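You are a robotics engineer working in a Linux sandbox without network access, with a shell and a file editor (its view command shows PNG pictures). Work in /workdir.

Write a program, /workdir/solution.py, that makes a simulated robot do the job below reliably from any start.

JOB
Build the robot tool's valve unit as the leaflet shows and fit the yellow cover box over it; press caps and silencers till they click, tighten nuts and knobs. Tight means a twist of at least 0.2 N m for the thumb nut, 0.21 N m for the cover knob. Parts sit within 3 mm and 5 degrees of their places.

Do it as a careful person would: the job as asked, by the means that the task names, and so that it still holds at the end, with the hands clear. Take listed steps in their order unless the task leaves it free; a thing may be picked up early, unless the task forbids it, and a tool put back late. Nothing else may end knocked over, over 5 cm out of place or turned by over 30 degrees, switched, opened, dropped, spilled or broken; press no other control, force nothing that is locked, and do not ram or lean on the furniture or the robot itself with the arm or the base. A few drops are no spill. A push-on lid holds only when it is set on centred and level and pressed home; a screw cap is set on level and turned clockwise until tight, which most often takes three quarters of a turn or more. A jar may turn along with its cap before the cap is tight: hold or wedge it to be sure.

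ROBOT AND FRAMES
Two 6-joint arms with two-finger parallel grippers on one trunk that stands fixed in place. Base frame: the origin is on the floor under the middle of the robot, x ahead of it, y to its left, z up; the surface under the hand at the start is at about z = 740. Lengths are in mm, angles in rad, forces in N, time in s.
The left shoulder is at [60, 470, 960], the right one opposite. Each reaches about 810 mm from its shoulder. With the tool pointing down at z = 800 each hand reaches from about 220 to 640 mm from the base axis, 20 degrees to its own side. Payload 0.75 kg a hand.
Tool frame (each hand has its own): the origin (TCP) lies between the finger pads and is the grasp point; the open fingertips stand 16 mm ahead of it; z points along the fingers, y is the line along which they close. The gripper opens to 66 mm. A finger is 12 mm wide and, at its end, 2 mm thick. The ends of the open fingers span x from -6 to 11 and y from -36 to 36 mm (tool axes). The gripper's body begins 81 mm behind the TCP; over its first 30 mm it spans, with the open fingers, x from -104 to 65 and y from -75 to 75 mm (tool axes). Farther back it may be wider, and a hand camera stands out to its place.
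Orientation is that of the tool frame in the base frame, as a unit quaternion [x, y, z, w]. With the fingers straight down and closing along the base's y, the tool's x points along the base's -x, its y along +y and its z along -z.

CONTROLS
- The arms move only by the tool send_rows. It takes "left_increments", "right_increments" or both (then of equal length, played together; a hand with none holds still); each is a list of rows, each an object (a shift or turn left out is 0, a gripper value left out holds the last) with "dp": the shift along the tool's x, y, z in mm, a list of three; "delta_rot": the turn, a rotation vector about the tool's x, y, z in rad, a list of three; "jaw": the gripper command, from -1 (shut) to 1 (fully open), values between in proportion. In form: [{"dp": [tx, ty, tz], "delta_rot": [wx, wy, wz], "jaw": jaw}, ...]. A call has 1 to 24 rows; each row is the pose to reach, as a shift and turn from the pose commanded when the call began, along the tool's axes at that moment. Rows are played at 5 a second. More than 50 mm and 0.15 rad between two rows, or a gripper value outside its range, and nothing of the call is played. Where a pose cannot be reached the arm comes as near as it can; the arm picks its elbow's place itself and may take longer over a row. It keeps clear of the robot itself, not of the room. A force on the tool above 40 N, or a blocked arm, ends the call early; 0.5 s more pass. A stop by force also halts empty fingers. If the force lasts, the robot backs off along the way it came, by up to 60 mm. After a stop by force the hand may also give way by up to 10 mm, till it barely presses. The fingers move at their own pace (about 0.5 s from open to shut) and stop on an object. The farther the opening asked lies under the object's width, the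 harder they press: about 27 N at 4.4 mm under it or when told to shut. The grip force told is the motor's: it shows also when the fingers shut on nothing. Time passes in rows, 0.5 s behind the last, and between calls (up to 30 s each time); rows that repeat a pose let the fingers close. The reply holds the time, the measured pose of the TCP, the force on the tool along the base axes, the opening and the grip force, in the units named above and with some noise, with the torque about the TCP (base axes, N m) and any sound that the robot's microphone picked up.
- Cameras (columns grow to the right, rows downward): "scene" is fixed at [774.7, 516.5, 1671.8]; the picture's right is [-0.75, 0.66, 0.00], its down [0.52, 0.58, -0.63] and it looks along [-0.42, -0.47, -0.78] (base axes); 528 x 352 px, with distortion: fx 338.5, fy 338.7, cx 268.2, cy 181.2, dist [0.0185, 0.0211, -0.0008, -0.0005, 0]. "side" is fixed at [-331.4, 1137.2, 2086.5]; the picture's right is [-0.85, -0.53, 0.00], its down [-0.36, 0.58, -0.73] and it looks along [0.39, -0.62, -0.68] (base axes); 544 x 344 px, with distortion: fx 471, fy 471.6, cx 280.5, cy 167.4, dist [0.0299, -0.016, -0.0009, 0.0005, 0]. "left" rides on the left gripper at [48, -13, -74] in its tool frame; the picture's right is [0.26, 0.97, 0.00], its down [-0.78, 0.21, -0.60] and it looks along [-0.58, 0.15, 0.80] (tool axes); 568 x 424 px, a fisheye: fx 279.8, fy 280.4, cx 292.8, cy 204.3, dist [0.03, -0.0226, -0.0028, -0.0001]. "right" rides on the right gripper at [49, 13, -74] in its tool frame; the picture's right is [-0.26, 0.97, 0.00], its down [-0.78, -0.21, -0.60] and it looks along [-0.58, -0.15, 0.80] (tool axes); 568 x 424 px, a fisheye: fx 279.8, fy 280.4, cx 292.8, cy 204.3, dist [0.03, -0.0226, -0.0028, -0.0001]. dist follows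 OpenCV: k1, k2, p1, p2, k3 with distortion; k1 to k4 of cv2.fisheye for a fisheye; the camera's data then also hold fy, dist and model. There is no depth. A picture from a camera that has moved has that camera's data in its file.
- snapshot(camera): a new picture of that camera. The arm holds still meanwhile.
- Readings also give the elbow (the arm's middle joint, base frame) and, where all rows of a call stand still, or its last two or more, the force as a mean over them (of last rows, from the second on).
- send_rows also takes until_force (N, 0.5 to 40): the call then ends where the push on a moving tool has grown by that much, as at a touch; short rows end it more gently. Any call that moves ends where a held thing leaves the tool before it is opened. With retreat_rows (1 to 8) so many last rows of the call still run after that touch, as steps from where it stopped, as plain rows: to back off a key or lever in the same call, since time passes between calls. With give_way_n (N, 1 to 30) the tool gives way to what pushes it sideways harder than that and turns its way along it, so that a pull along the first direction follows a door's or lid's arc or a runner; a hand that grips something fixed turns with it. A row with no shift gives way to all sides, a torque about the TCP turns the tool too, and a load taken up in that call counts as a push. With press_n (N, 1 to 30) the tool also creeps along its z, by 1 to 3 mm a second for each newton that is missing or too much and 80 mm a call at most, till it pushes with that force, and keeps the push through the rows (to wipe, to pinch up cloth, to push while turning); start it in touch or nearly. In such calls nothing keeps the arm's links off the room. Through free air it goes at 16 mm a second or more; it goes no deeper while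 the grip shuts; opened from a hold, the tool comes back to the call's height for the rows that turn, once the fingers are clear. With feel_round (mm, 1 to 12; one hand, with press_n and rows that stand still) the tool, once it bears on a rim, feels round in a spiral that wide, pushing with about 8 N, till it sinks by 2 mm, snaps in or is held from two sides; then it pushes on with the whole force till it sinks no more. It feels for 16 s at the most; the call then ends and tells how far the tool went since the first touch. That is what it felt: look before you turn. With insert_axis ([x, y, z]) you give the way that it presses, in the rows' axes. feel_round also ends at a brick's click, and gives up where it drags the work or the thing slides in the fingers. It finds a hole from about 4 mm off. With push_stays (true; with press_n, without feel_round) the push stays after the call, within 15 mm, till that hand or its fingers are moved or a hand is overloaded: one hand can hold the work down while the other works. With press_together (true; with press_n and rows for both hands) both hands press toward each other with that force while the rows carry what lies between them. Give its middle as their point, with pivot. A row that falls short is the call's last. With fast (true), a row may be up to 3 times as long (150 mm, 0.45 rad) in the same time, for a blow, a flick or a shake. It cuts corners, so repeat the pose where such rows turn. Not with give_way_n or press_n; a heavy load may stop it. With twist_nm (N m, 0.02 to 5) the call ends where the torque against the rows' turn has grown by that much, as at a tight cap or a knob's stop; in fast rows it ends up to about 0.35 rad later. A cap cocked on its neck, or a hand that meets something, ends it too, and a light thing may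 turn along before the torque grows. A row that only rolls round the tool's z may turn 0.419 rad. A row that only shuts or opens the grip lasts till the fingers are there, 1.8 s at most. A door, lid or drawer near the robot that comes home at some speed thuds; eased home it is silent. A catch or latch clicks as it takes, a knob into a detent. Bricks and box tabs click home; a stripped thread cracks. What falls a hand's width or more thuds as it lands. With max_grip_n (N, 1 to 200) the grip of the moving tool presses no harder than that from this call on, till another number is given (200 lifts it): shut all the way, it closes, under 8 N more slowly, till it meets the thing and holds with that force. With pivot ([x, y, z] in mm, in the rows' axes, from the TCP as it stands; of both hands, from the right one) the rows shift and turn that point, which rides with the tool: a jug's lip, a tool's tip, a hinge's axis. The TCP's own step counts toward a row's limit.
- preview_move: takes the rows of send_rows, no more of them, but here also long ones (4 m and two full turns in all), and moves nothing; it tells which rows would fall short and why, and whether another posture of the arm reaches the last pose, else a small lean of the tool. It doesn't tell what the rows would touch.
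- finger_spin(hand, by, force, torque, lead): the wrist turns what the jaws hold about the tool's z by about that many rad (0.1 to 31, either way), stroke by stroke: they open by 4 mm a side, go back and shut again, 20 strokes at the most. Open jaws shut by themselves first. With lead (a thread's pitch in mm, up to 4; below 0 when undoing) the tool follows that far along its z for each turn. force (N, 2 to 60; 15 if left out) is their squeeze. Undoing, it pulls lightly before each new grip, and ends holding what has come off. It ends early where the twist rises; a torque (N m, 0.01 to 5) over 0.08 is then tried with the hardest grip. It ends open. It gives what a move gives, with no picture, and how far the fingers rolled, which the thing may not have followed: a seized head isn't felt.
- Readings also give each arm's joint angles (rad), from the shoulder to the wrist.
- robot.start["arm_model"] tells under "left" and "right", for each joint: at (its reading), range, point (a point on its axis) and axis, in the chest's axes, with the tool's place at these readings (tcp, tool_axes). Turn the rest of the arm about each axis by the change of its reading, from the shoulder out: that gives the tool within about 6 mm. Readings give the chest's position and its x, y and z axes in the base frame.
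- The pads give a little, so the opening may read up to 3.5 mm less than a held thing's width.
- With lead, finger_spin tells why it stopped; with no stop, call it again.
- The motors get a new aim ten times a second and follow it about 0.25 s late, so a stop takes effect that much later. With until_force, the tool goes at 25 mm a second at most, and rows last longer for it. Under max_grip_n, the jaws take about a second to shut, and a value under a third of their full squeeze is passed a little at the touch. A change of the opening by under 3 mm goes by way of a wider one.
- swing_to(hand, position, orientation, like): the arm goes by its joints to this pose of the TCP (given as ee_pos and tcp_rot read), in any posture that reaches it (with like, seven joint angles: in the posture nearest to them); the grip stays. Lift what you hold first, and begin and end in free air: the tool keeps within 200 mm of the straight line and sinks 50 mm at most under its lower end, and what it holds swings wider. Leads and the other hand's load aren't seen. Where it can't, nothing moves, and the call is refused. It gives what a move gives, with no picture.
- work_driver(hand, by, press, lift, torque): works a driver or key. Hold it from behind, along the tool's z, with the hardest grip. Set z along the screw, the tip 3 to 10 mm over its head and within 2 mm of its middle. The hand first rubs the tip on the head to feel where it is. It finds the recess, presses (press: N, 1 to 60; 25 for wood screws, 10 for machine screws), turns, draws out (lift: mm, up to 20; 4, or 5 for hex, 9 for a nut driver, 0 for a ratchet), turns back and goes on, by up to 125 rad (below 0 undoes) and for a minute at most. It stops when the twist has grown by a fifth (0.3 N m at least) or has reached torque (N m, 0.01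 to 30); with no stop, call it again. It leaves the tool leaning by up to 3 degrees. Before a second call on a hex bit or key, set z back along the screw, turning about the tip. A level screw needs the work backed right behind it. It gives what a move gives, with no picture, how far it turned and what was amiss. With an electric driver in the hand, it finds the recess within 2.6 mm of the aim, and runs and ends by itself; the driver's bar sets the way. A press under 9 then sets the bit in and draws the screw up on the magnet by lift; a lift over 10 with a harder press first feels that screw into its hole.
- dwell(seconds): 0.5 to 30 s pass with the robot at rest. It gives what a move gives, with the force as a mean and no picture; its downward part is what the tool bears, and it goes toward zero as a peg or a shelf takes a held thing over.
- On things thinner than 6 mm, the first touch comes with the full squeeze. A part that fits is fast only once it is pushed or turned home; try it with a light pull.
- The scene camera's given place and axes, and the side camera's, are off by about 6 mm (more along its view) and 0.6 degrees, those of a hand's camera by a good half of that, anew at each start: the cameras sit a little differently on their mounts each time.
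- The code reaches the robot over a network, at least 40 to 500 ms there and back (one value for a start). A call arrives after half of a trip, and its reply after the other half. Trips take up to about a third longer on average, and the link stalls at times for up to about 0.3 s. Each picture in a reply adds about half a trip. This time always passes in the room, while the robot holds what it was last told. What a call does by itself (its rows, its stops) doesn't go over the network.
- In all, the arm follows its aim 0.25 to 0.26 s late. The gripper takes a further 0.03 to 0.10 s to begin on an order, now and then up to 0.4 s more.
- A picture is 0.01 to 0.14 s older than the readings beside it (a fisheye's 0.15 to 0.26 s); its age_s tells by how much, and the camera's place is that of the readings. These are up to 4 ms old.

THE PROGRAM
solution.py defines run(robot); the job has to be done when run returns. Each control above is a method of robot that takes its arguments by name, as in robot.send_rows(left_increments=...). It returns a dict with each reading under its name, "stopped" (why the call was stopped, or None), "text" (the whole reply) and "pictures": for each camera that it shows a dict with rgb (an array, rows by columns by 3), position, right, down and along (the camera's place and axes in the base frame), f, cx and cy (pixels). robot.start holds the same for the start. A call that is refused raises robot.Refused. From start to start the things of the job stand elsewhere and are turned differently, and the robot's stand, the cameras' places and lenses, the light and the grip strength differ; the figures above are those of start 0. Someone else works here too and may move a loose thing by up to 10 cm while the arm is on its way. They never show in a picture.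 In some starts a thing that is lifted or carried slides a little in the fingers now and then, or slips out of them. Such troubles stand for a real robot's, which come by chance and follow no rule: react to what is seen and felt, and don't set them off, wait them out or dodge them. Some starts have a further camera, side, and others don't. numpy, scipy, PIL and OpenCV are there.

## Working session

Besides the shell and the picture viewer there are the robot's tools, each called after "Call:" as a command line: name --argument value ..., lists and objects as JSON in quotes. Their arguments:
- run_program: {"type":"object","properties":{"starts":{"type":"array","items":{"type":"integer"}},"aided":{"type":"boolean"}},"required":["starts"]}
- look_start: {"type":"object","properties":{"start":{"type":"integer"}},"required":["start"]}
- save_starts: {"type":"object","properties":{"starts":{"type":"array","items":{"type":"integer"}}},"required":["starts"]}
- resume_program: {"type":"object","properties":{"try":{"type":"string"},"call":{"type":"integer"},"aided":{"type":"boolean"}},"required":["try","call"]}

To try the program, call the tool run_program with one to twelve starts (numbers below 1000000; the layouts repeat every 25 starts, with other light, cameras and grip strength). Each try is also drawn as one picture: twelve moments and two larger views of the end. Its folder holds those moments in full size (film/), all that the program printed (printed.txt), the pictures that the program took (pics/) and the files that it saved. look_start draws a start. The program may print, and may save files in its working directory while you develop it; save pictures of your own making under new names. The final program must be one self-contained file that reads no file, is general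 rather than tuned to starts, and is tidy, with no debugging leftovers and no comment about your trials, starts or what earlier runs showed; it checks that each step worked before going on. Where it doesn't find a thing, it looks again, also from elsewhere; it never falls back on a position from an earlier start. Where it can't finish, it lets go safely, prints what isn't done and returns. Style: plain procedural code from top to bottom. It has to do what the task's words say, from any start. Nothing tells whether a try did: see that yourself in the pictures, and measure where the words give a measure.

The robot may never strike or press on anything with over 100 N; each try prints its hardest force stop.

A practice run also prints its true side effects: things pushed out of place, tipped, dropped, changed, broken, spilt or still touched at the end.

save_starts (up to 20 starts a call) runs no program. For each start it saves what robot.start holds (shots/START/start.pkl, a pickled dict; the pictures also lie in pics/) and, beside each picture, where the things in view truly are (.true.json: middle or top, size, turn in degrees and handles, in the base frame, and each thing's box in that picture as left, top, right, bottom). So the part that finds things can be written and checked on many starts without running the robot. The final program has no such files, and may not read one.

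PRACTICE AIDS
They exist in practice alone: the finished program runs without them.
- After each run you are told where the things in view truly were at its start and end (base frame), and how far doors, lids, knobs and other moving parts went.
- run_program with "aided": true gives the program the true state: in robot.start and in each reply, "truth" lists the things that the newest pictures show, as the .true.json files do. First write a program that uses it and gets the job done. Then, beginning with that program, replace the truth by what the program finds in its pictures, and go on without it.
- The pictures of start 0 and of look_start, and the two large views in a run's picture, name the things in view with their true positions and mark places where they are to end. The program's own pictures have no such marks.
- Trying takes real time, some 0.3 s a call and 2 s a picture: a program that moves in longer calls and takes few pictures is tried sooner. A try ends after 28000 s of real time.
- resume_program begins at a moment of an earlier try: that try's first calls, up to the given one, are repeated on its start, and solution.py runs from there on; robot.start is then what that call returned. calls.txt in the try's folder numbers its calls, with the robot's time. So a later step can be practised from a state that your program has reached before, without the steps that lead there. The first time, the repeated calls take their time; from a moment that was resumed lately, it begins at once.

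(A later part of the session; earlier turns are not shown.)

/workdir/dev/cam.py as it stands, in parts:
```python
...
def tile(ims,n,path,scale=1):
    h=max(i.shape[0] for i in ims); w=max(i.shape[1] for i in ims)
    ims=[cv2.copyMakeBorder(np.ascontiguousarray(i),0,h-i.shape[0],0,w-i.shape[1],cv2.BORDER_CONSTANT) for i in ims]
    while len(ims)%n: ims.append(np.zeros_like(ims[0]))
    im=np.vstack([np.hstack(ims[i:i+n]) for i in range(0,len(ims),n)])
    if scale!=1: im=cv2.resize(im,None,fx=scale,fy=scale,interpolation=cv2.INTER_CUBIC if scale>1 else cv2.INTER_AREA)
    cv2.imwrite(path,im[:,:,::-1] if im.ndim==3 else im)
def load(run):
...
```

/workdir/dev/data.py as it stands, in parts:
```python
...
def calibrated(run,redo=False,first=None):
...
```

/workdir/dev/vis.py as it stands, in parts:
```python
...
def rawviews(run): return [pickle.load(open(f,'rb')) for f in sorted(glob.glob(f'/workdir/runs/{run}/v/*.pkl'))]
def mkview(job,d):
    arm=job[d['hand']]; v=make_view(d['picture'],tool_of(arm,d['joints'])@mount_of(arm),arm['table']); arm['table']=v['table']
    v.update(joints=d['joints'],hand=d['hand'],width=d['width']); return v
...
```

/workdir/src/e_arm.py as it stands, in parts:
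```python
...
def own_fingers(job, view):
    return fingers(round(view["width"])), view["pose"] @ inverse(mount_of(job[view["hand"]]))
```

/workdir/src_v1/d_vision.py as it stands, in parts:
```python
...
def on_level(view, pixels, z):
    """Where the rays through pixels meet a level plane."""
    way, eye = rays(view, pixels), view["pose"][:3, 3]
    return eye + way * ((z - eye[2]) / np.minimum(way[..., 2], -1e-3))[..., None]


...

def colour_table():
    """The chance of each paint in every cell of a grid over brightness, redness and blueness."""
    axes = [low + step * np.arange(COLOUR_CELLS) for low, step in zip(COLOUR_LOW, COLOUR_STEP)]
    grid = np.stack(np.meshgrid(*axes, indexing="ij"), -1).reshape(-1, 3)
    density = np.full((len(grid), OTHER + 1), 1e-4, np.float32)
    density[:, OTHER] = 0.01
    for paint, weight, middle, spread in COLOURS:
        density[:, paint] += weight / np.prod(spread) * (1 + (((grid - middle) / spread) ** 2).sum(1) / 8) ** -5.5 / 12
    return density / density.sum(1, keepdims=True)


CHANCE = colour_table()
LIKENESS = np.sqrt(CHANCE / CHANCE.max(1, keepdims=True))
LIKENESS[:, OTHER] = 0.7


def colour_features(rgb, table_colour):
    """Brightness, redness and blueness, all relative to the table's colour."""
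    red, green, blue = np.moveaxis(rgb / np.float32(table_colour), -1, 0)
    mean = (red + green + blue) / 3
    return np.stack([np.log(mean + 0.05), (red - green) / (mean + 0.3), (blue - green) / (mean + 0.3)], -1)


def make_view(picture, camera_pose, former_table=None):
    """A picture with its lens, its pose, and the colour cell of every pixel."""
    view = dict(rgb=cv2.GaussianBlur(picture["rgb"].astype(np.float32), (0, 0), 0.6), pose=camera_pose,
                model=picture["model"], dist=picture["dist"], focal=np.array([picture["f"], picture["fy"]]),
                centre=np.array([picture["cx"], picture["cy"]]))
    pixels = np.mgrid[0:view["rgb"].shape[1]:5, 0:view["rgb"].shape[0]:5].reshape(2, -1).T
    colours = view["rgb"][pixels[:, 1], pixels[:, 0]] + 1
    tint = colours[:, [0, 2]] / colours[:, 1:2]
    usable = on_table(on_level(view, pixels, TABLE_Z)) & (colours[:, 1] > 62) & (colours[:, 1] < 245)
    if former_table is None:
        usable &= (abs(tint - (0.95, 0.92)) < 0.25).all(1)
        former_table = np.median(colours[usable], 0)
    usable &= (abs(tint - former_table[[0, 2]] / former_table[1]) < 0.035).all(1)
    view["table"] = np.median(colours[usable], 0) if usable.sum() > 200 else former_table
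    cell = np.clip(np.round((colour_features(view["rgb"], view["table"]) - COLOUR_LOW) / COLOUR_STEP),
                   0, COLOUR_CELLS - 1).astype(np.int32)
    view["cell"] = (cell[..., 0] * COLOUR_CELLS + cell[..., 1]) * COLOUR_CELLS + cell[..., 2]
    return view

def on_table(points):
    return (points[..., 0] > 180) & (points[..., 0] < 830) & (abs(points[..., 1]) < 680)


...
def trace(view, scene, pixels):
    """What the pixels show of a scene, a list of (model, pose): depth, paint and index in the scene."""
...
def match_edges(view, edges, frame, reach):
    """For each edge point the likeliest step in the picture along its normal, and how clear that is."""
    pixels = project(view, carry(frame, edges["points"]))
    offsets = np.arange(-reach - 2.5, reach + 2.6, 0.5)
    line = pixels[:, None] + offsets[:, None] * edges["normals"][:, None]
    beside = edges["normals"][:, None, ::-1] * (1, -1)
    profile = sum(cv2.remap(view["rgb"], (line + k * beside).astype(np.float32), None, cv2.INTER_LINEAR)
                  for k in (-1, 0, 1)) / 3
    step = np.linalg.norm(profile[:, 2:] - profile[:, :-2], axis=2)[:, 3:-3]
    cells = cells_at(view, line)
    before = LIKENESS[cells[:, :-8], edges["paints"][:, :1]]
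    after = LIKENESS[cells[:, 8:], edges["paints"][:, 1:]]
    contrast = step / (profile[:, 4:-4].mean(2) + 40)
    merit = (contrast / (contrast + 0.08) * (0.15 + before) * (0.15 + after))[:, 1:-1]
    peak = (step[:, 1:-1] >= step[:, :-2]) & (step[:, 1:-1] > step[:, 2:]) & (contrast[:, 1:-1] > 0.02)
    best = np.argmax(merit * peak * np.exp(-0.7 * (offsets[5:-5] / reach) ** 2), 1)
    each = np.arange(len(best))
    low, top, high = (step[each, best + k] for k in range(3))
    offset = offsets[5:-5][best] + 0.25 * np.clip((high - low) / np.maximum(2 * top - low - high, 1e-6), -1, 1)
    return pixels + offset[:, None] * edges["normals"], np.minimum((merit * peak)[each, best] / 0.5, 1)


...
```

```bash
cd /workdir && cat > dev/t44.py <<'E'
exec(open('/workdir/dev/data.py').read())
O=pickle.load(open('tmp/colours.pkl','rb')); N='TABLE BLACK METAL MIRROR WHITE RED ORANGE BRASS GREEN YELLOW NAVY BLUE HOLE OTHER'.split()
G={}
for run,n,name,pt,f,t in O: G.setdefault((N[pt],name),[]).append(f)
rng=np.random.default_rng(0)
def get(p,name,n):
    f=np.vstack(G[p,name]); f=f[rng.integers(0,len(f),n)]; return np.c_[f[:,0],np.arcsinh(f[:,1:]/.05)]
SETS=dict(TABLE=([('table',9000)],2),BLACK=([('clamp bar',2000),('coil',2000),('knob',2000),('fingers',1500),('valve',300),('cover',400)],3),METAL=([('valve',3000),('fixture',1500)],1),
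 MIRROR=([('valve',3000),('fixture',1500),('coil',600)],3),WHITE=([('rack',3000)],1),RED=([('cap',2000),('fixture',2000)],2),ORANGE=([('silencer',2000)],1),BRASS=([('thumb nut',2500),('fixture',600),('silencer',500)],2),
 GREEN=([('blanking block',2000)],1),YELLOW=([('cover',2000)],1),NAVY=([('fixture',3000)],1),BLUE=([('fixture',3000)],1),HOLE=([('fixture',1500),('coil',700),('clamp bar',200)],2))
nu=5
for p,(src,k) in SETS.items():
    x=np.vstack([get(p,a,n) for a,n in src]); best=None
    for t in range(6):
        mu=x[rng.integers(0,len(x),k)]; sd=np.tile(x.std(0),(k,1)); w=np.ones(k)/k
        for it in range(60):
            d=(((x[:,None]-mu)/sd)**2).sum(2); L=w/sd.prod(1)*(1+d/nu)**(-(nu+3)/2); tot=L.sum(1,keepdims=True)+.0015; r=L/tot; u=r*(nu+3)/(nu+d)
            w=r.sum(0)/r.sum(); mu=u.T@x/u.sum(0)[:,None]; sd=np.sqrt(np.einsum('nk,nkd->kd',u,(x[:,None]-mu)**2)/r.sum(0)[:,None]); sd=np.maximum(sd,(.12,.12,.12))
        ll=np.log(tot).mean()
        if best is None or ll>best[0]: best=(ll,w,mu,sd)
    for w,m,s in zip(*best[1:]): print('    (%s, %.2f, (%.2f, %.2f, %.2f), (%.2f, %.2f, %.2f)),'%(p,w,*m,*s))
E
python dev/t44.py
```

```text
    (TABLE, 0.97, (0.06, 0.02, 0.03), (0.12, 0.12, 0.14)),
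    (TABLE, 0.03, (-0.83, 0.87, 0.72), (0.15, 0.15, 0.17)),
    (BLACK, 0.39, (-1.29, 0.42, 0.33), (0.26, 0.33, 0.48)),
    (BLACK, 0.34, (-0.62, 1.03, 0.63), (0.18, 0.12, 0.22)),
    (BLACK, 0.27, (-0.85, 0.65, 1.01), (0.19, 0.14, 0.20)),
    (METAL, 1.00, (0.31, 1.13, 0.69), (0.22, 0.15, 0.22)),
    (MIRROR, 0.26, (-0.40, -0.38, 2.28), (0.17, 0.58, 0.30)),
    (MIRROR, 0.37, (-0.17, 0.06, 0.11), (0.12, 0.26, 0.22)),
    (MIRROR, 0.37, (-0.14, 0.75, 0.81), (0.24, 0.23, 0.63)),
    (WHITE, 1.00, (0.52, 1.00, 0.60), (0.15, 0.33, 0.32)),
    (RED, 0.43, (-0.12, 3.59, -2.06), (0.15, 0.12, 0.25)),
    (RED, 0.57, (-0.19, 3.54, -0.31), (0.32, 0.22, 0.34)),
    (ORANGE, 1.00, (-0.38, 2.73, -2.37), (0.28, 0.13, 0.16)),
    (BRASS, 0.74, (-0.22, 2.40, -2.87), (0.32, 0.19, 0.12)),
    (BRASS, 0.26, (-0.14, 1.45, -2.40), (0.71, 0.59, 0.32)),
    (GREEN, 1.00, (-0.41, -2.86, -2.51), (0.31, 0.15, 0.14)),
    (YELLOW, 1.00, (0.08, 2.04, -3.38), (0.18, 0.12, 0.12)),
    (NAVY, 1.00, (-0.33, -1.36, 3.46), (0.17, 0.57, 0.18)),
    (BLUE, 1.00, (-0.14, -2.49, 3.07), (0.25, 0.12, 0.12)),
    (HOLE, 0.46, (-2.20, 0.27, 0.19), (0.72, 0.31, 0.34)),
    (HOLE, 0.54, (-1.41, -2.03, 3.17), (0.21, 0.23, 0.14)),
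```

```bash
cd /workdir && cat > src/c_colours.py <<'E'

# The paints' colours relative to the table's: paint, weight, middle and spread of (brightness, redness, blueness).
COLOURS = [
    (TABLE, 0.85, (0.06, 0.02, 0.03), (0.14, 0.14, 0.17)),
    (TABLE, 0.15, (-0.35, 0.10, 0.10), (0.25, 0.20, 0.25)),
    (BLACK, 0.40, (-1.29, 0.42, 0.33), (0.32, 0.38, 0.52)),
    (BLACK, 0.28, (-0.62, 1.03, 0.63), (0.21, 0.17, 0.27)),
    (BLACK, 0.27, (-0.85, 0.65, 1.01), (0.23, 0.19, 0.26)),
    (BLACK, 0.05, (-0.80, 1.50, -2.0), (0.35, 0.30, 0.70)),
    (METAL, 1.00, (0.31, 1.10, 0.69), (0.26, 0.24, 0.30)),
    (MIRROR, 0.26, (-0.40, -0.38, 2.28), (0.22, 0.65, 0.38)),
    (MIRROR, 0.37, (-0.17, 0.06, 0.11), (0.16, 0.30, 0.27)),
    (MIRROR, 0.37, (-0.14, 0.75, 0.81), (0.28, 0.28, 0.68)),
    (WHITE, 1.00, (0.52, 1.00, 0.60), (0.18, 0.38, 0.38)),
    (RED, 0.43, (-0.12, 3.59, -2.06), (0.22, 0.18, 0.32)),
    (RED, 0.57, (-0.19, 3.54, -0.31), (0.36, 0.26, 0.42)),
    (ORANGE, 1.00, (-0.38, 2.73, -2.37), (0.33, 0.16, 0.19)),
    (BRASS, 0.74, (-0.22, 2.40, -2.87), (0.38, 0.22, 0.15)),
    (BRASS, 0.26, (-0.14, 1.45, -2.40), (0.71, 0.59, 0.36)),
    (GREEN, 1.00, (-0.41, -2.86, -2.51), (0.36, 0.20, 0.20)),
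    (YELLOW, 1.00, (0.08, 2.04, -3.38), (0.24, 0.18, 0.15)),
    (NAVY, 1.00, (-0.33, -1.36, 3.46), (0.24, 0.62, 0.22)),
    (BLUE, 1.00, (-0.14, -2.49, 3.07), (0.30, 0.18, 0.16)),
    (HOLE, 0.50, (-2.00, 0.27, 0.19), (0.80, 0.40, 0.50)),
    (HOLE, 0.50, (-1.41, -2.03, 3.17), (0.28, 0.30, 0.20)),
]
COLOUR_LOW, COLOUR_STEP, COLOUR_CELLS = np.float32([-2.4, -3.4, -3.8]), np.float32([0.14, 0.15, 0.15]), (24, 51, 52)
E
python - <<'E'
p='/workdir/src/d_vision.py'; s=open(p).read()
a=s.index('def colour_table'); b=s.index('def on_table')
s=s[:a]+'''def colour_table():
    """The chance of each paint in every cell of a grid over brightness, redness and blueness."""
    grid = COLOUR_LOW + COLOUR_STEP * np.indices(COLOUR_CELLS).reshape(3, -1).T
    density = np.full((len(grid), OTHER + 1), 1e-5, np.float32)
    density[:, OTHER] = 0.004
    for paint, weight, middle, spread in COLOURS:
        density[:, paint] += weight / np.prod(spread) * (1 + (((grid - middle) / spread) ** 2).sum(1) / 5) ** -4 / 14
    return density / density.sum(1, keepdims=True)


CHANCE = colour_table()
LIKENESS = np.sqrt(CHANCE / CHANCE.max(1, keepdims=True))
LIKENESS[:, OTHER] = 0.7
ODDS = np.log(CHANCE + 0.04)


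def colour_features(rgb, table_colour):
    """Brightness, redness and blueness, all relative to the table's colour."""
    red, green, blue = np.moveaxis(rgb / np.float32(table_colour), -1, 0)
    mean = (red + green + blue) / 3
    return np.stack([np.log(mean + 0.05)] + [np.arcsinh(20 * (tint - green) / (mean + 0.3)) for tint in (red, blue)], -1)


def make_view(picture, camera_pose, former_table=None):
    """A picture with its lens, its pose, and the colour cell of every pixel."""
    smooth = cv2.GaussianBlur(picture["rgb"].astype(np.float32), (0, 0), 0.6)
    view = dict(rgb=np.uint8(smooth + 0.5), pose=camera_pose, model=picture["model"], dist=picture["dist"],
                focal=np.array([picture["f"], picture["fy"]]), centre=np.array([picture["cx"], picture["cy"]]))
    pixels = np.mgrid[0:smooth.shape[1]:5, 0:smooth.shape[0]:5].reshape(2, -1).T
    colours = smooth[pixels[:, 1], pixels[:, 0]] + 1
    tint = colours[:, [0, 2]] / colours[:, 1:2]
    usable = on_table(on_level(view, pixels, TABLE_Z)) & (colours[:, 1] > 62) & (colours[:, 1] < 245)
    if former_table is None:
        usable &= (abs(tint - (0.95, 0.92)) < 0.25).all(1)
        former_table = np.median(colours[usable], 0)
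    usable &= (abs(tint - former_table[[0, 2]] / former_table[1]) < 0.035).all(1)
    view["table"] = np.median(colours[usable], 0) if usable.sum() > 200 else former_table
    cell = np.round((colour_features(smooth, view["table"]) - COLOUR_LOW) / COLOUR_STEP).astype(int)
    view["cell"] = np.ravel_multi_index(np.moveaxis(cell, -1, 0), COLOUR_CELLS, mode="clip").astype(np.uint16)
    return view


'''+s[b:]
s=s.replace('''    profile = sum(cv2.remap(view["rgb"], (line + k * beside).astype(np.float32), None, cv2.INTER_LINEAR)
                  for k in (-1, 0, 1)) / 3''','''    rgb = view["rgb"].astype(np.float32)
    profile = sum(cv2.remap(rgb, (line + k * beside).astype(np.float32), None, cv2.INTER_LINEAR) for k in (-1, 0, 1)) / 3''')
open(p,'w').write(s)
E
cat > dev/t45.py <<'E'
exec(open('/workdir/dev/data.py').read())
PAL=np.array([(120,140,120),(0,0,0),(200,200,220),(110,110,170),(255,255,255),(255,0,0),(255,120,0),(170,140,30),(0,200,0),(255,255,0),(0,0,170),(0,150,255),(80,0,80),(255,0,255)],np.uint8)
ims=[]
for run,n in(('008_start15',7),('008_start4',8),('009_start5',27)):
    job=calibrated(run); d=rawviews(run)[n]; v=mkview(job,d); im=PAL[CHANCE.argmax(1)[v['cell']]]
    px=np.mgrid[0:424,0:568].reshape(2,-1).T[:,::-1].astype(float); dep=np.isfinite(trace(v,[own_fingers(job,v)],px)[0]).reshape(424,568).astype(np.uint8)
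    a=v['rgb'].copy(); a[cv2.morphologyEx(dep,cv2.MORPH_GRADIENT,np.ones((2,2)))>0]=(255,0,255); ims+=[a,im]
tile(ims[::2]+ims[1::2],3,'tmp/a.png')
E
python dev/t45.py
```

```text
(no output)
```

View /workdir/tmp/a.png

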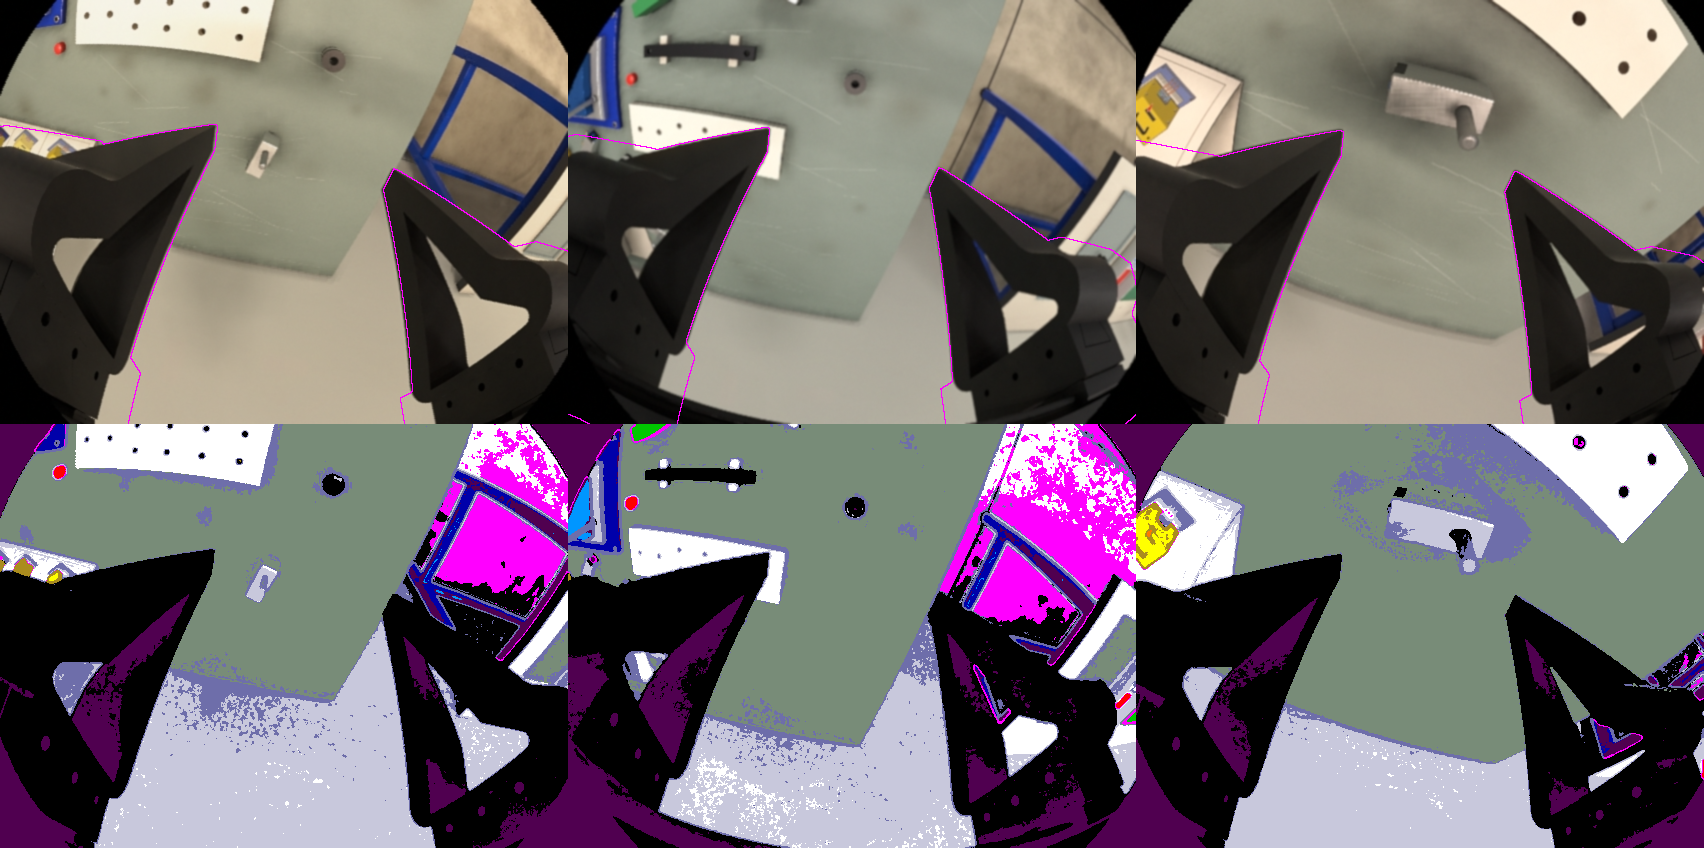

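```bash
cd /workdir; ls; wc -l src/*.py; cat src/a_head.py src/b_solids.py src/b_things.py
```

```text
dev
pics
runs
shots
solution.py
src
src_v1
start0
tmp
   94 src/a_head.py
   76 src/b_solids.py
  131 src/b_things.py
   27 src/c_colours.py
  231 src/d_vision.py
  210 src/e_arm.py
  195 src/f_plan.py
   80 src/g_survey.py
  120 src/h_handle.py
   35 src/z_dev.py
 1199 total
"""Builds the valve unit as the leaflet shows it and fits the cover over it.

Every part is modelled as a few convex solids. The hand cameras find parts, the
fixture and the part in the hand by fitting these models to the pictures, so each
move is made relative to what is seen. Lengths are in mm, angles in rad.
"""
import functools
import itertools

import cv2
import numpy as np
from scipy.spatial import ConvexHull
from scipy.spatial.transform import Rotation

cv2.setNumThreads(1)

TABLE_Z = 740.0
DEG = np.pi / 180
X, Y, Z = np.eye(3)


# ------------------------------------------------------------------ poses (4 x 4 matrices)

def pose(place=(0, 0, 0), turn=(0, 0, 0)):
    """A pose from a position and a rotation vector or matrix."""
    turn = np.asarray(turn, float)
    frame = np.eye(4)
    frame[:3, :3] = turn if turn.ndim == 2 else cv2.Rodrigues(turn)[0]
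    frame[:3, 3] = place
    return frame


def spin(axis, angle):
    return pose(turn=axis * angle)


def inverse(frame):
    return pose(-frame[:3, 3] @ frame[:3, :3], frame[:3, :3].T)


def carry(frame, points):
    return np.asarray(points, float) @ frame[:3, :3].T + frame[:3, 3]


def turn_of(frame):
    return Rotation.from_matrix(frame[:3, :3]).as_rotvec()


def shifted(frame, shift):
    return pose(frame[:3, 3] + shift, frame[:3, :3])


def turned(frame, turn, pivot):
    """The pose after a turn (rotation vector) about a point."""
    return pose(pivot, turn) @ pose(-np.asarray(pivot, float)) @ frame


def gaps(frames):
    """Shifts and small turns by which poses differ from no move."""
    skew = frames[..., :3, :3] - np.swapaxes(frames[..., :3, :3], -1, -2)
    return np.concatenate([frames[..., :3, 3], skew[..., [2, 0, 1], [1, 2, 0]] / 2], -1)


def length(vector):
    return float(np.linalg.norm(vector))


def unit(vectors):
    return vectors / (np.linalg.norm(vectors, axis=-1, keepdims=True) + 1e-12)


def wrap(angle):
    return (angle + np.pi) % (2 * np.pi) - np.pi


def angle_between(one, other):
    return float(np.arccos(np.clip(unit(one) @ unit(other), -1, 1)))


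def about(axis, angles):
    """Rotation matrices about the x (0), y (1) or z (2) axis."""
    one, two = (axis + 1) % 3, (axis + 2) % 3
    turns = np.zeros(np.shape(angles) + (3, 3))
    turns[..., axis, axis] = 1
    turns[..., one, one] = turns[..., two, two] = np.cos(angles)
    turns[..., two, one] = np.sin(angles)
    turns[..., one, two] = -turns[..., two, one]
    return turns


def tool_pose(place, yaw=0.0, tilt=0.0):
    """Fingers down, turned about the vertical, then tilted towards the way the camera faces."""
    return pose(place, about(2, yaw) @ about(1, -tilt) @ np.diag([-1.0, 1, -1]))


# ------------------------------------------------------------------ models of the things

TABLE, BLACK, METAL, MIRROR, WHITE, RED, ORANGE, BRASS, GREEN, YELLOW, NAVY, BLUE, HOLE, OTHER = range(14)


def solid(corners, paint, edged=True, creased=True, mark=False):
    """A convex solid with points along its edges. A mark is only painted on, as a hole is."""
    corners = np.asarray(corners, float)
    hull = ConvexHull(corners)
    _, first, face = np.unique(np.round(hull.equations, 3) + 0.0, axis=0, return_index=True, return_inverse=True)
    planes, face = hull.equations[first], face.ravel()
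    samples = []
    for one, others in enumerate(hull.neighbors):
        for opposite, other in enumerate(others):
            if face[one] < face[other]:
                a, b = np.delete(hull.simplices[one], opposite)
                count = max(1, round(length(corners[a] - corners[b]) / 2.5))
                samples += [(a, b, face[one], face[other], (k + 0.5) / count) for k in range(count)]
    samples = np.array(samples)
    ends, faces, share = samples[:, :2].astype(int), samples[:, 2:4].astype(int), samples[:, 4:]
    way = corners[ends[:, 1]] - corners[ends[:, 0]]
    middle = (corners.min(0) + corners.max(0)) / 2
    return dict(corners=corners, planes=planes, paint=paint, edged=edged, mark=mark, middle=middle,
                radius=np.linalg.norm(corners - middle, axis=1).max(), faces=faces,
                ends=ends, share=share,  # DEV
                points=corners[ends[:, 0]] + share * way, ways=unit(way),
                sharp=creased & ((planes[faces[:, 0], :3] * planes[faces[:, 1], :3]).sum(1) < 0.55))


def box(xs, ys, zs, paint, **more):
    return solid(list(itertools.product(xs, ys, zs)), paint, **more)


def rounded(xs, ys, zs, radius, paint):
    """A box with rounded upright and upper edges."""
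    ways = unit(np.array([way for way in itertools.product((0, 1), repeat=3) if any(way)]))
    corners = [np.array([x, y, zs[1]]) + np.sign([x, y, 1]) * radius * (ways - 1) for x in xs for y in ys]
    corners = np.concatenate(corners)
    return solid(np.concatenate([corners, corners * (1, 1, 0) + (0, 0, zs[0])]), paint)


def lathe(profile, paint, at=(0, 0, 0), turn=(0, 0, 0), sides=20, **more):
    """A round solid from (radius, height) pairs."""
    angles = np.arange(sides) * 2 * np.pi / sides
    grow = 2 / (1 + np.cos(np.pi / sides))
    rings = [(grow * r * np.cos(a), grow * r * np.sin(a), z) for r, z in profile for a in angles]
    return solid(carry(pose(at, turn), rings), paint, **more)


def hole(radius, at, paint=HOLE, turn=(0, 0, 0)):
    return lathe([(radius, -0.02), (radius, 0.02)], paint, at, turn, sides=12, mark=True)


def skin(model, spacing):
    """Points spread over the faces of a model, with their normals, paints and areas."""
    rows = []
    for piece in model:
        hull = ConvexHull(piece["corners"])
        a, b, c = np.moveaxis(piece["corners"][hull.simplices], 1, 0)
        areas = np.cumsum(np.linalg.norm(np.cross(b - a, c - a), axis=1) / 2)
        count = max(6, int(areas[-1] / spacing ** 2))
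        steps = (np.arange(count) + 0.5) / count * areas[-1]
        face = np.searchsorted(areas, steps)
        out = np.sqrt((areas[face] - steps) / np.diff(areas, prepend=0)[face])[:, None]
        across = (np.arange(count) * 0.618034 % 1)[:, None]
        points = a[face] + out * ((1 - across) * b[face] + across * c[face] - a[face])
        normals = hull.equations[face, :3]
        probes = points + 0.3 * normals
        bare = np.ones(count, bool)
        for other in model:
            slack = 0.5 * other["mark"] * (other is not piece)
            bare &= (probes @ other["planes"][:, :3].T + other["planes"][:, 3]).max(1) > slack * 0.8
        rows.append(np.c_[points, normals, np.full((count, 2), (piece["paint"], areas[-1] / count))][bare])
    rows = np.concatenate(rows)
    return dict(points=rows[:, :3], normals=rows[:, 3:6], paints=rows[:, 6].astype(int), areas=rows[:, 7])

def fingers(width):
    """The two fingers in the tool frame, at an opening."""
    model = []
    for side in (1, -1):
        corners = [(-1.8, 0.3, 16), (8.2, 0.3, 16), (-1.8, 2.1, 16), (8.2, 2.1, 16),
                   (19.9, 4.4, -42), (19.9, 27, -42), (-27.4, 7.3, -57), (-27.4, 24, -57)]
        near, far = side * (width / 2 + 4), side * (width / 2 + 26)
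        model += [solid([(x, side * (y + width / 2), z) for x, y, z in corners], BLACK, creased=False),
                  lathe([(12, near), (12, far)], BLACK, (20, 0, -53), -X * np.pi / 2, sides=10, edged=False),
                  box((-29, 26), (near, far), (-85, -55), BLACK, edged=False)]
    return model


def fixture_model():
    """The base with the manifold, from the middle of its foot; the hoses are on the -x side."""
    model = [box((-102.1, 101.8), (-134.5, 134.5), (1, 11.3), NAVY),
             box((-53.8, 83.5), (-109.3, 109.3), (11.3, 28.4), METAL),
             box((-35.4, 66.1), (-86.7, 86.7), (28.4, DECK), BLUE)]
    for side in (1, -1):
        model += [hole(3.75, (x, side * y, DECK)) for x in (-16.6, 15.4) for y in (16, 48)]
        model += [hole(4.3, (50.3, side * 32, DECK)),
                  lathe([(2.9, DECK), (2.9, 91.4), (1.9, 92.4)], METAL, (-16.6, side * 76, 0), sides=10),
                  lathe([(3.8, 28.4), (3.8, 126.8), (2.8, 127.8)], METAL, (42.4, side * 95, 0), sides=10)]
        model += [lathe([(5.2, 11.3), (5.2, 13.6)], WHITE, (x, side * 126.4, 0), sides=10) for x in (-91.7, 92.9)]
    for y in (-24, 0, 24):
        model += [lathe([(3.7, -89), (3.7, -50)], RED, (0, y, 38.6), Y * np.pi / 2, sides=8),
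                  lathe([(5, -50), (5, -35.4)], BRASS, (0, y, 38.6), Y * np.pi / 2, sides=6, edged=False)]
    return model


def block_model(paint):
    body = [box((-26.5, 26.5), (-10.65, 10.65), (8.7, 35.5), paint)]
    return body + [lathe([(2, 0), (3, 1.5), (3, 8.7)], BRASS, (x, 0, 0), sides=10) for x in (-16, 16)]


def valve_model():
    return (block_model(METAL) + [box((-26.5, -20.9), (y - 0.04, y + 0.04), (12.6, 31.8), BLACK, mark=True) for y in (-10.65, 10.65)]
            + [box((-26.54, -26.46), (-10.65, 10.65), (12.6, 31.8), BLACK, mark=True), hole(4, (-26.8, 0, 22), BLUE, Y * np.pi / 2),
               lathe([(4.3, 35.5), (4.3, 66.7), (2.9, 68.1)], METAL, (STEM, 0, 0), sides=16)])


def knob_model():
    flanks = ((-17, 14), (-6, 15.2), (6, 15.2), (17, 14))
    rim = [(r * np.cos((lobe + a) * DEG), r * np.sin((lobe + a) * DEG), z)
           for lobe in range(0, 360, 72) for a, r in flanks for z in (5, 18)]
    return [solid(rim, BLACK), lathe([(7, 0), (7, 5)], BLACK, edged=False), hole(3.6, (0, 0, 18))]


def cover_model():
    model = [rounded((-74.6, 74.6), (-114.7, 114.7), (0, 108.4), 4, YELLOW),
             box((-74.65, -74.55), (-41.5, 41.5), (0, 39.5), OTHER, mark=True),
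             box((-60.6, -43.3), (-39.7, 39.7), (108.38, 108.42), BLACK, mark=True),
             lathe([(5.45, -42), (5.45, 42)], BLACK, (0, 0, 142.5), X * np.pi / 2, sides=10)]
    for side in (1, -1):
        model += [hole(5.2, (29.9, side * 95, 108.4)), lathe([(5.45, 108.4), (5.45, 134.5)], BLACK, (0, side * 50, 0), sides=10)]
    return model


DECK, STEM = 48.0, 13.2
FIXTURE = fixture_model()
RACK = ([box((-40.4, 40.4), (-131, 131), (0, 11.8), WHITE)] + [hole(4, (0, y, 11.8)) for y in (-70, -110)]
        + [hole(3.4, (x, y, 11.8)) for x in (-16, 16) for y in (-29.8, 14.3, 58.4, 102.5)])
BAR_REST = [box((-19, 19), (y - 6, y + 6), (-12, 0.5), METAL) for y in (-51, 51)] + [box((-9, 9), (-45, 45), (-12, -9), WHITE)]
LEAFLET = [solid([(x, y, z) for y in (-210, 210) for x, z in ((0, 0), (138, 283), (240, 0))], WHITE)]
ROBOT_BASE = ([box((-200, 180), (-690, 690), (770, 830), BLACK)]
              + [lathe([(95, 830), (60, 1000)], BLACK, (60, y, 0), sides=8) for y in (-470, 470)])

PAD = np.array([3.0, 0, 11])
TILTS = (0, 8, 16, 24, 30, 35, 40, 45, 50, 55, 60, 65)


def grips(points, width, yaws=(0,), cost=0.0, most=65):
    """Ways to hold a part: the pads' middle on one of the points, the best first, at all tilts about the closing line."""
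    tilts = sorted({sign * tilt for tilt in TILTS for sign in (1, -1) if tilt <= most})
    return [dict(tool=tool_pose(point, yaw * DEG, tilt * DEG) @ pose(-PAD), width=width, tilt=abs(tilt),
                 cost=cost + 0.5 * rank + (tilt / 30) ** 2)
            for rank, point in enumerate(points) for yaw in yaws for tilt in tilts]


def kind(name, model, alike, holds, seats, entry, fixing="set", rests=(np.eye(4),)):
    """A kind of part: alike is how often it looks the same in a full turn, entry how far above its seat it first touches."""
    corners = np.concatenate([piece["corners"] for piece in model])
    return dict(name=name, model=model, turns=np.array([spin(Z, k * 2 * np.pi / alike) for k in range(alike)]),
                round=alike > 2, grips=holds, seats=[pose(seat) for seat in seats], entry=entry, fixing=fixing,
                rests=rests, corners=corners, middle=(corners.min(0) + corners.max(0)) / 2,
                skin=skin(model, np.ptp(corners, axis=0).max() ** 0.7 / 3.6))


VALVE_TOP = DECK + 28
STEMS = [(STEM - 0.6, y) for y in (48, 16, -48)]
SILENCER = kind(
    "silencer",
    [lathe([(2.2, 0), (3.4, 2), (3.4, 10.5)], BRASS, sides=12), lathe([(8.85, 10.5), (8.85, 15.2)], BRASS),
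     lathe([(7.7, 15.2), (6.9, 36), (5.9, 37)], ORANGE)],
    24, grips([(0, 0, 24), (0, 0, 29)], 15), [(50.3, y, DECK - 10) for y in (32, -32)], 10, "click",
    (np.eye(4), pose((-18, 0, 10.3), Y * 95 * DEG)))
VALVE = kind(
    "valve", valve_model(),
    1, grips([(0, 0, 30), (-12, 0, 30), (12, 0, 30)], 22, (0, 180)) + grips([(0, 0, 27), (0, 0, 31)], 54, (90, 270), 0.2),
    [(-0.6, y, DECK - 8) for y in (48, 16, -48)], 8,
    rests=(np.eye(4), pose((0, 26, 11), X * np.pi / 2), pose((0, -26, 11), -X * np.pi / 2)))
BLOCK = kind(
    "blanking block", block_model(GREEN),
    2, grips([(0, 0, 30), (-12, 0, 30), (12, 0, 30)], 22) + grips([(0, 0, 27), (0, 0, 31)], 54, (90,), 0.2),
    [(-0.6, -16, DECK - 8)], 8, rests=(np.eye(4), pose((0, 20, 11), X * np.pi / 2)))
BAR = kind(
    "clamp bar", [box((-8.85, 8.85), (-85.6, 85.6), (0.8, 8), BLACK)] + [hole(3.55, (0, y, 8)) for y in (-76, 76)],
    2, grips([(0, y, 7) for y in (0, -16, 16)], 18, (90,), most=45), [(-16.6, 0, VALVE_TOP)], 92.4 - VALVE_TOP,
    rests=(pose((0, 0, 12)), np.eye(4)))
NUT = kind(
    "thumb nut",
    [lathe([(12.7, 4.6), (12.7, 14.2), (11.9, 15)], BRASS, sides=24), lathe([(6, 0), (6, 4.6)], BRASS, edged=False),
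     hole(2.9, (0, 0, 15))],
    24, grips([(-2, 0, 9), (-2, 0, 11)], 26), [(-16.6, y, VALVE_TOP + 8) for y in (76, -76)], 92.4 - VALVE_TOP - 8, "screw")
COIL = kind(
    "coil",
    [lathe([(12.8, 0), (12.8, 24)], BLACK, sides=24), lathe([(12.9, 7.4), (12.9, 16)], MIRROR, sides=24), hole(4.65, (0, 0, 24))],
    24, grips([(0, 0, 15), (0, 0, 19)], 26), [(x, y, VALVE_TOP) for x, y in STEMS], 32,
    rests=(np.eye(4), pose((-12, 0, 13), Y * np.pi / 2)))
CAP = kind(
    "cap", [lathe([(8.55, 0), (8.55, 10.5), (6.4, 12)], RED)],
    24, grips([(0, 0, 8), (0, 0, 10)], 18), [(x, y, VALVE_TOP + 24) for x, y in STEMS], 8, "click")
COVER = kind(
    "cover", cover_model(),
    1, grips([(0, y, 139) for y in (0, -12, 12)], 11, (90, 270), most=40), [(12.5, 0, 12)], 116)
KNOB = kind(
    "knob", knob_model(),
    20, grips([(-2, 0, 10.5), (-2, 0, 13)], 30), [(42.4, y, 120.5) for y in (95, -95)], 7.3, "screw")
STEPS = (SILENCER, VALVE, BLOCK, BAR, NUT, COIL, CAP, COVER, KNOB)
```

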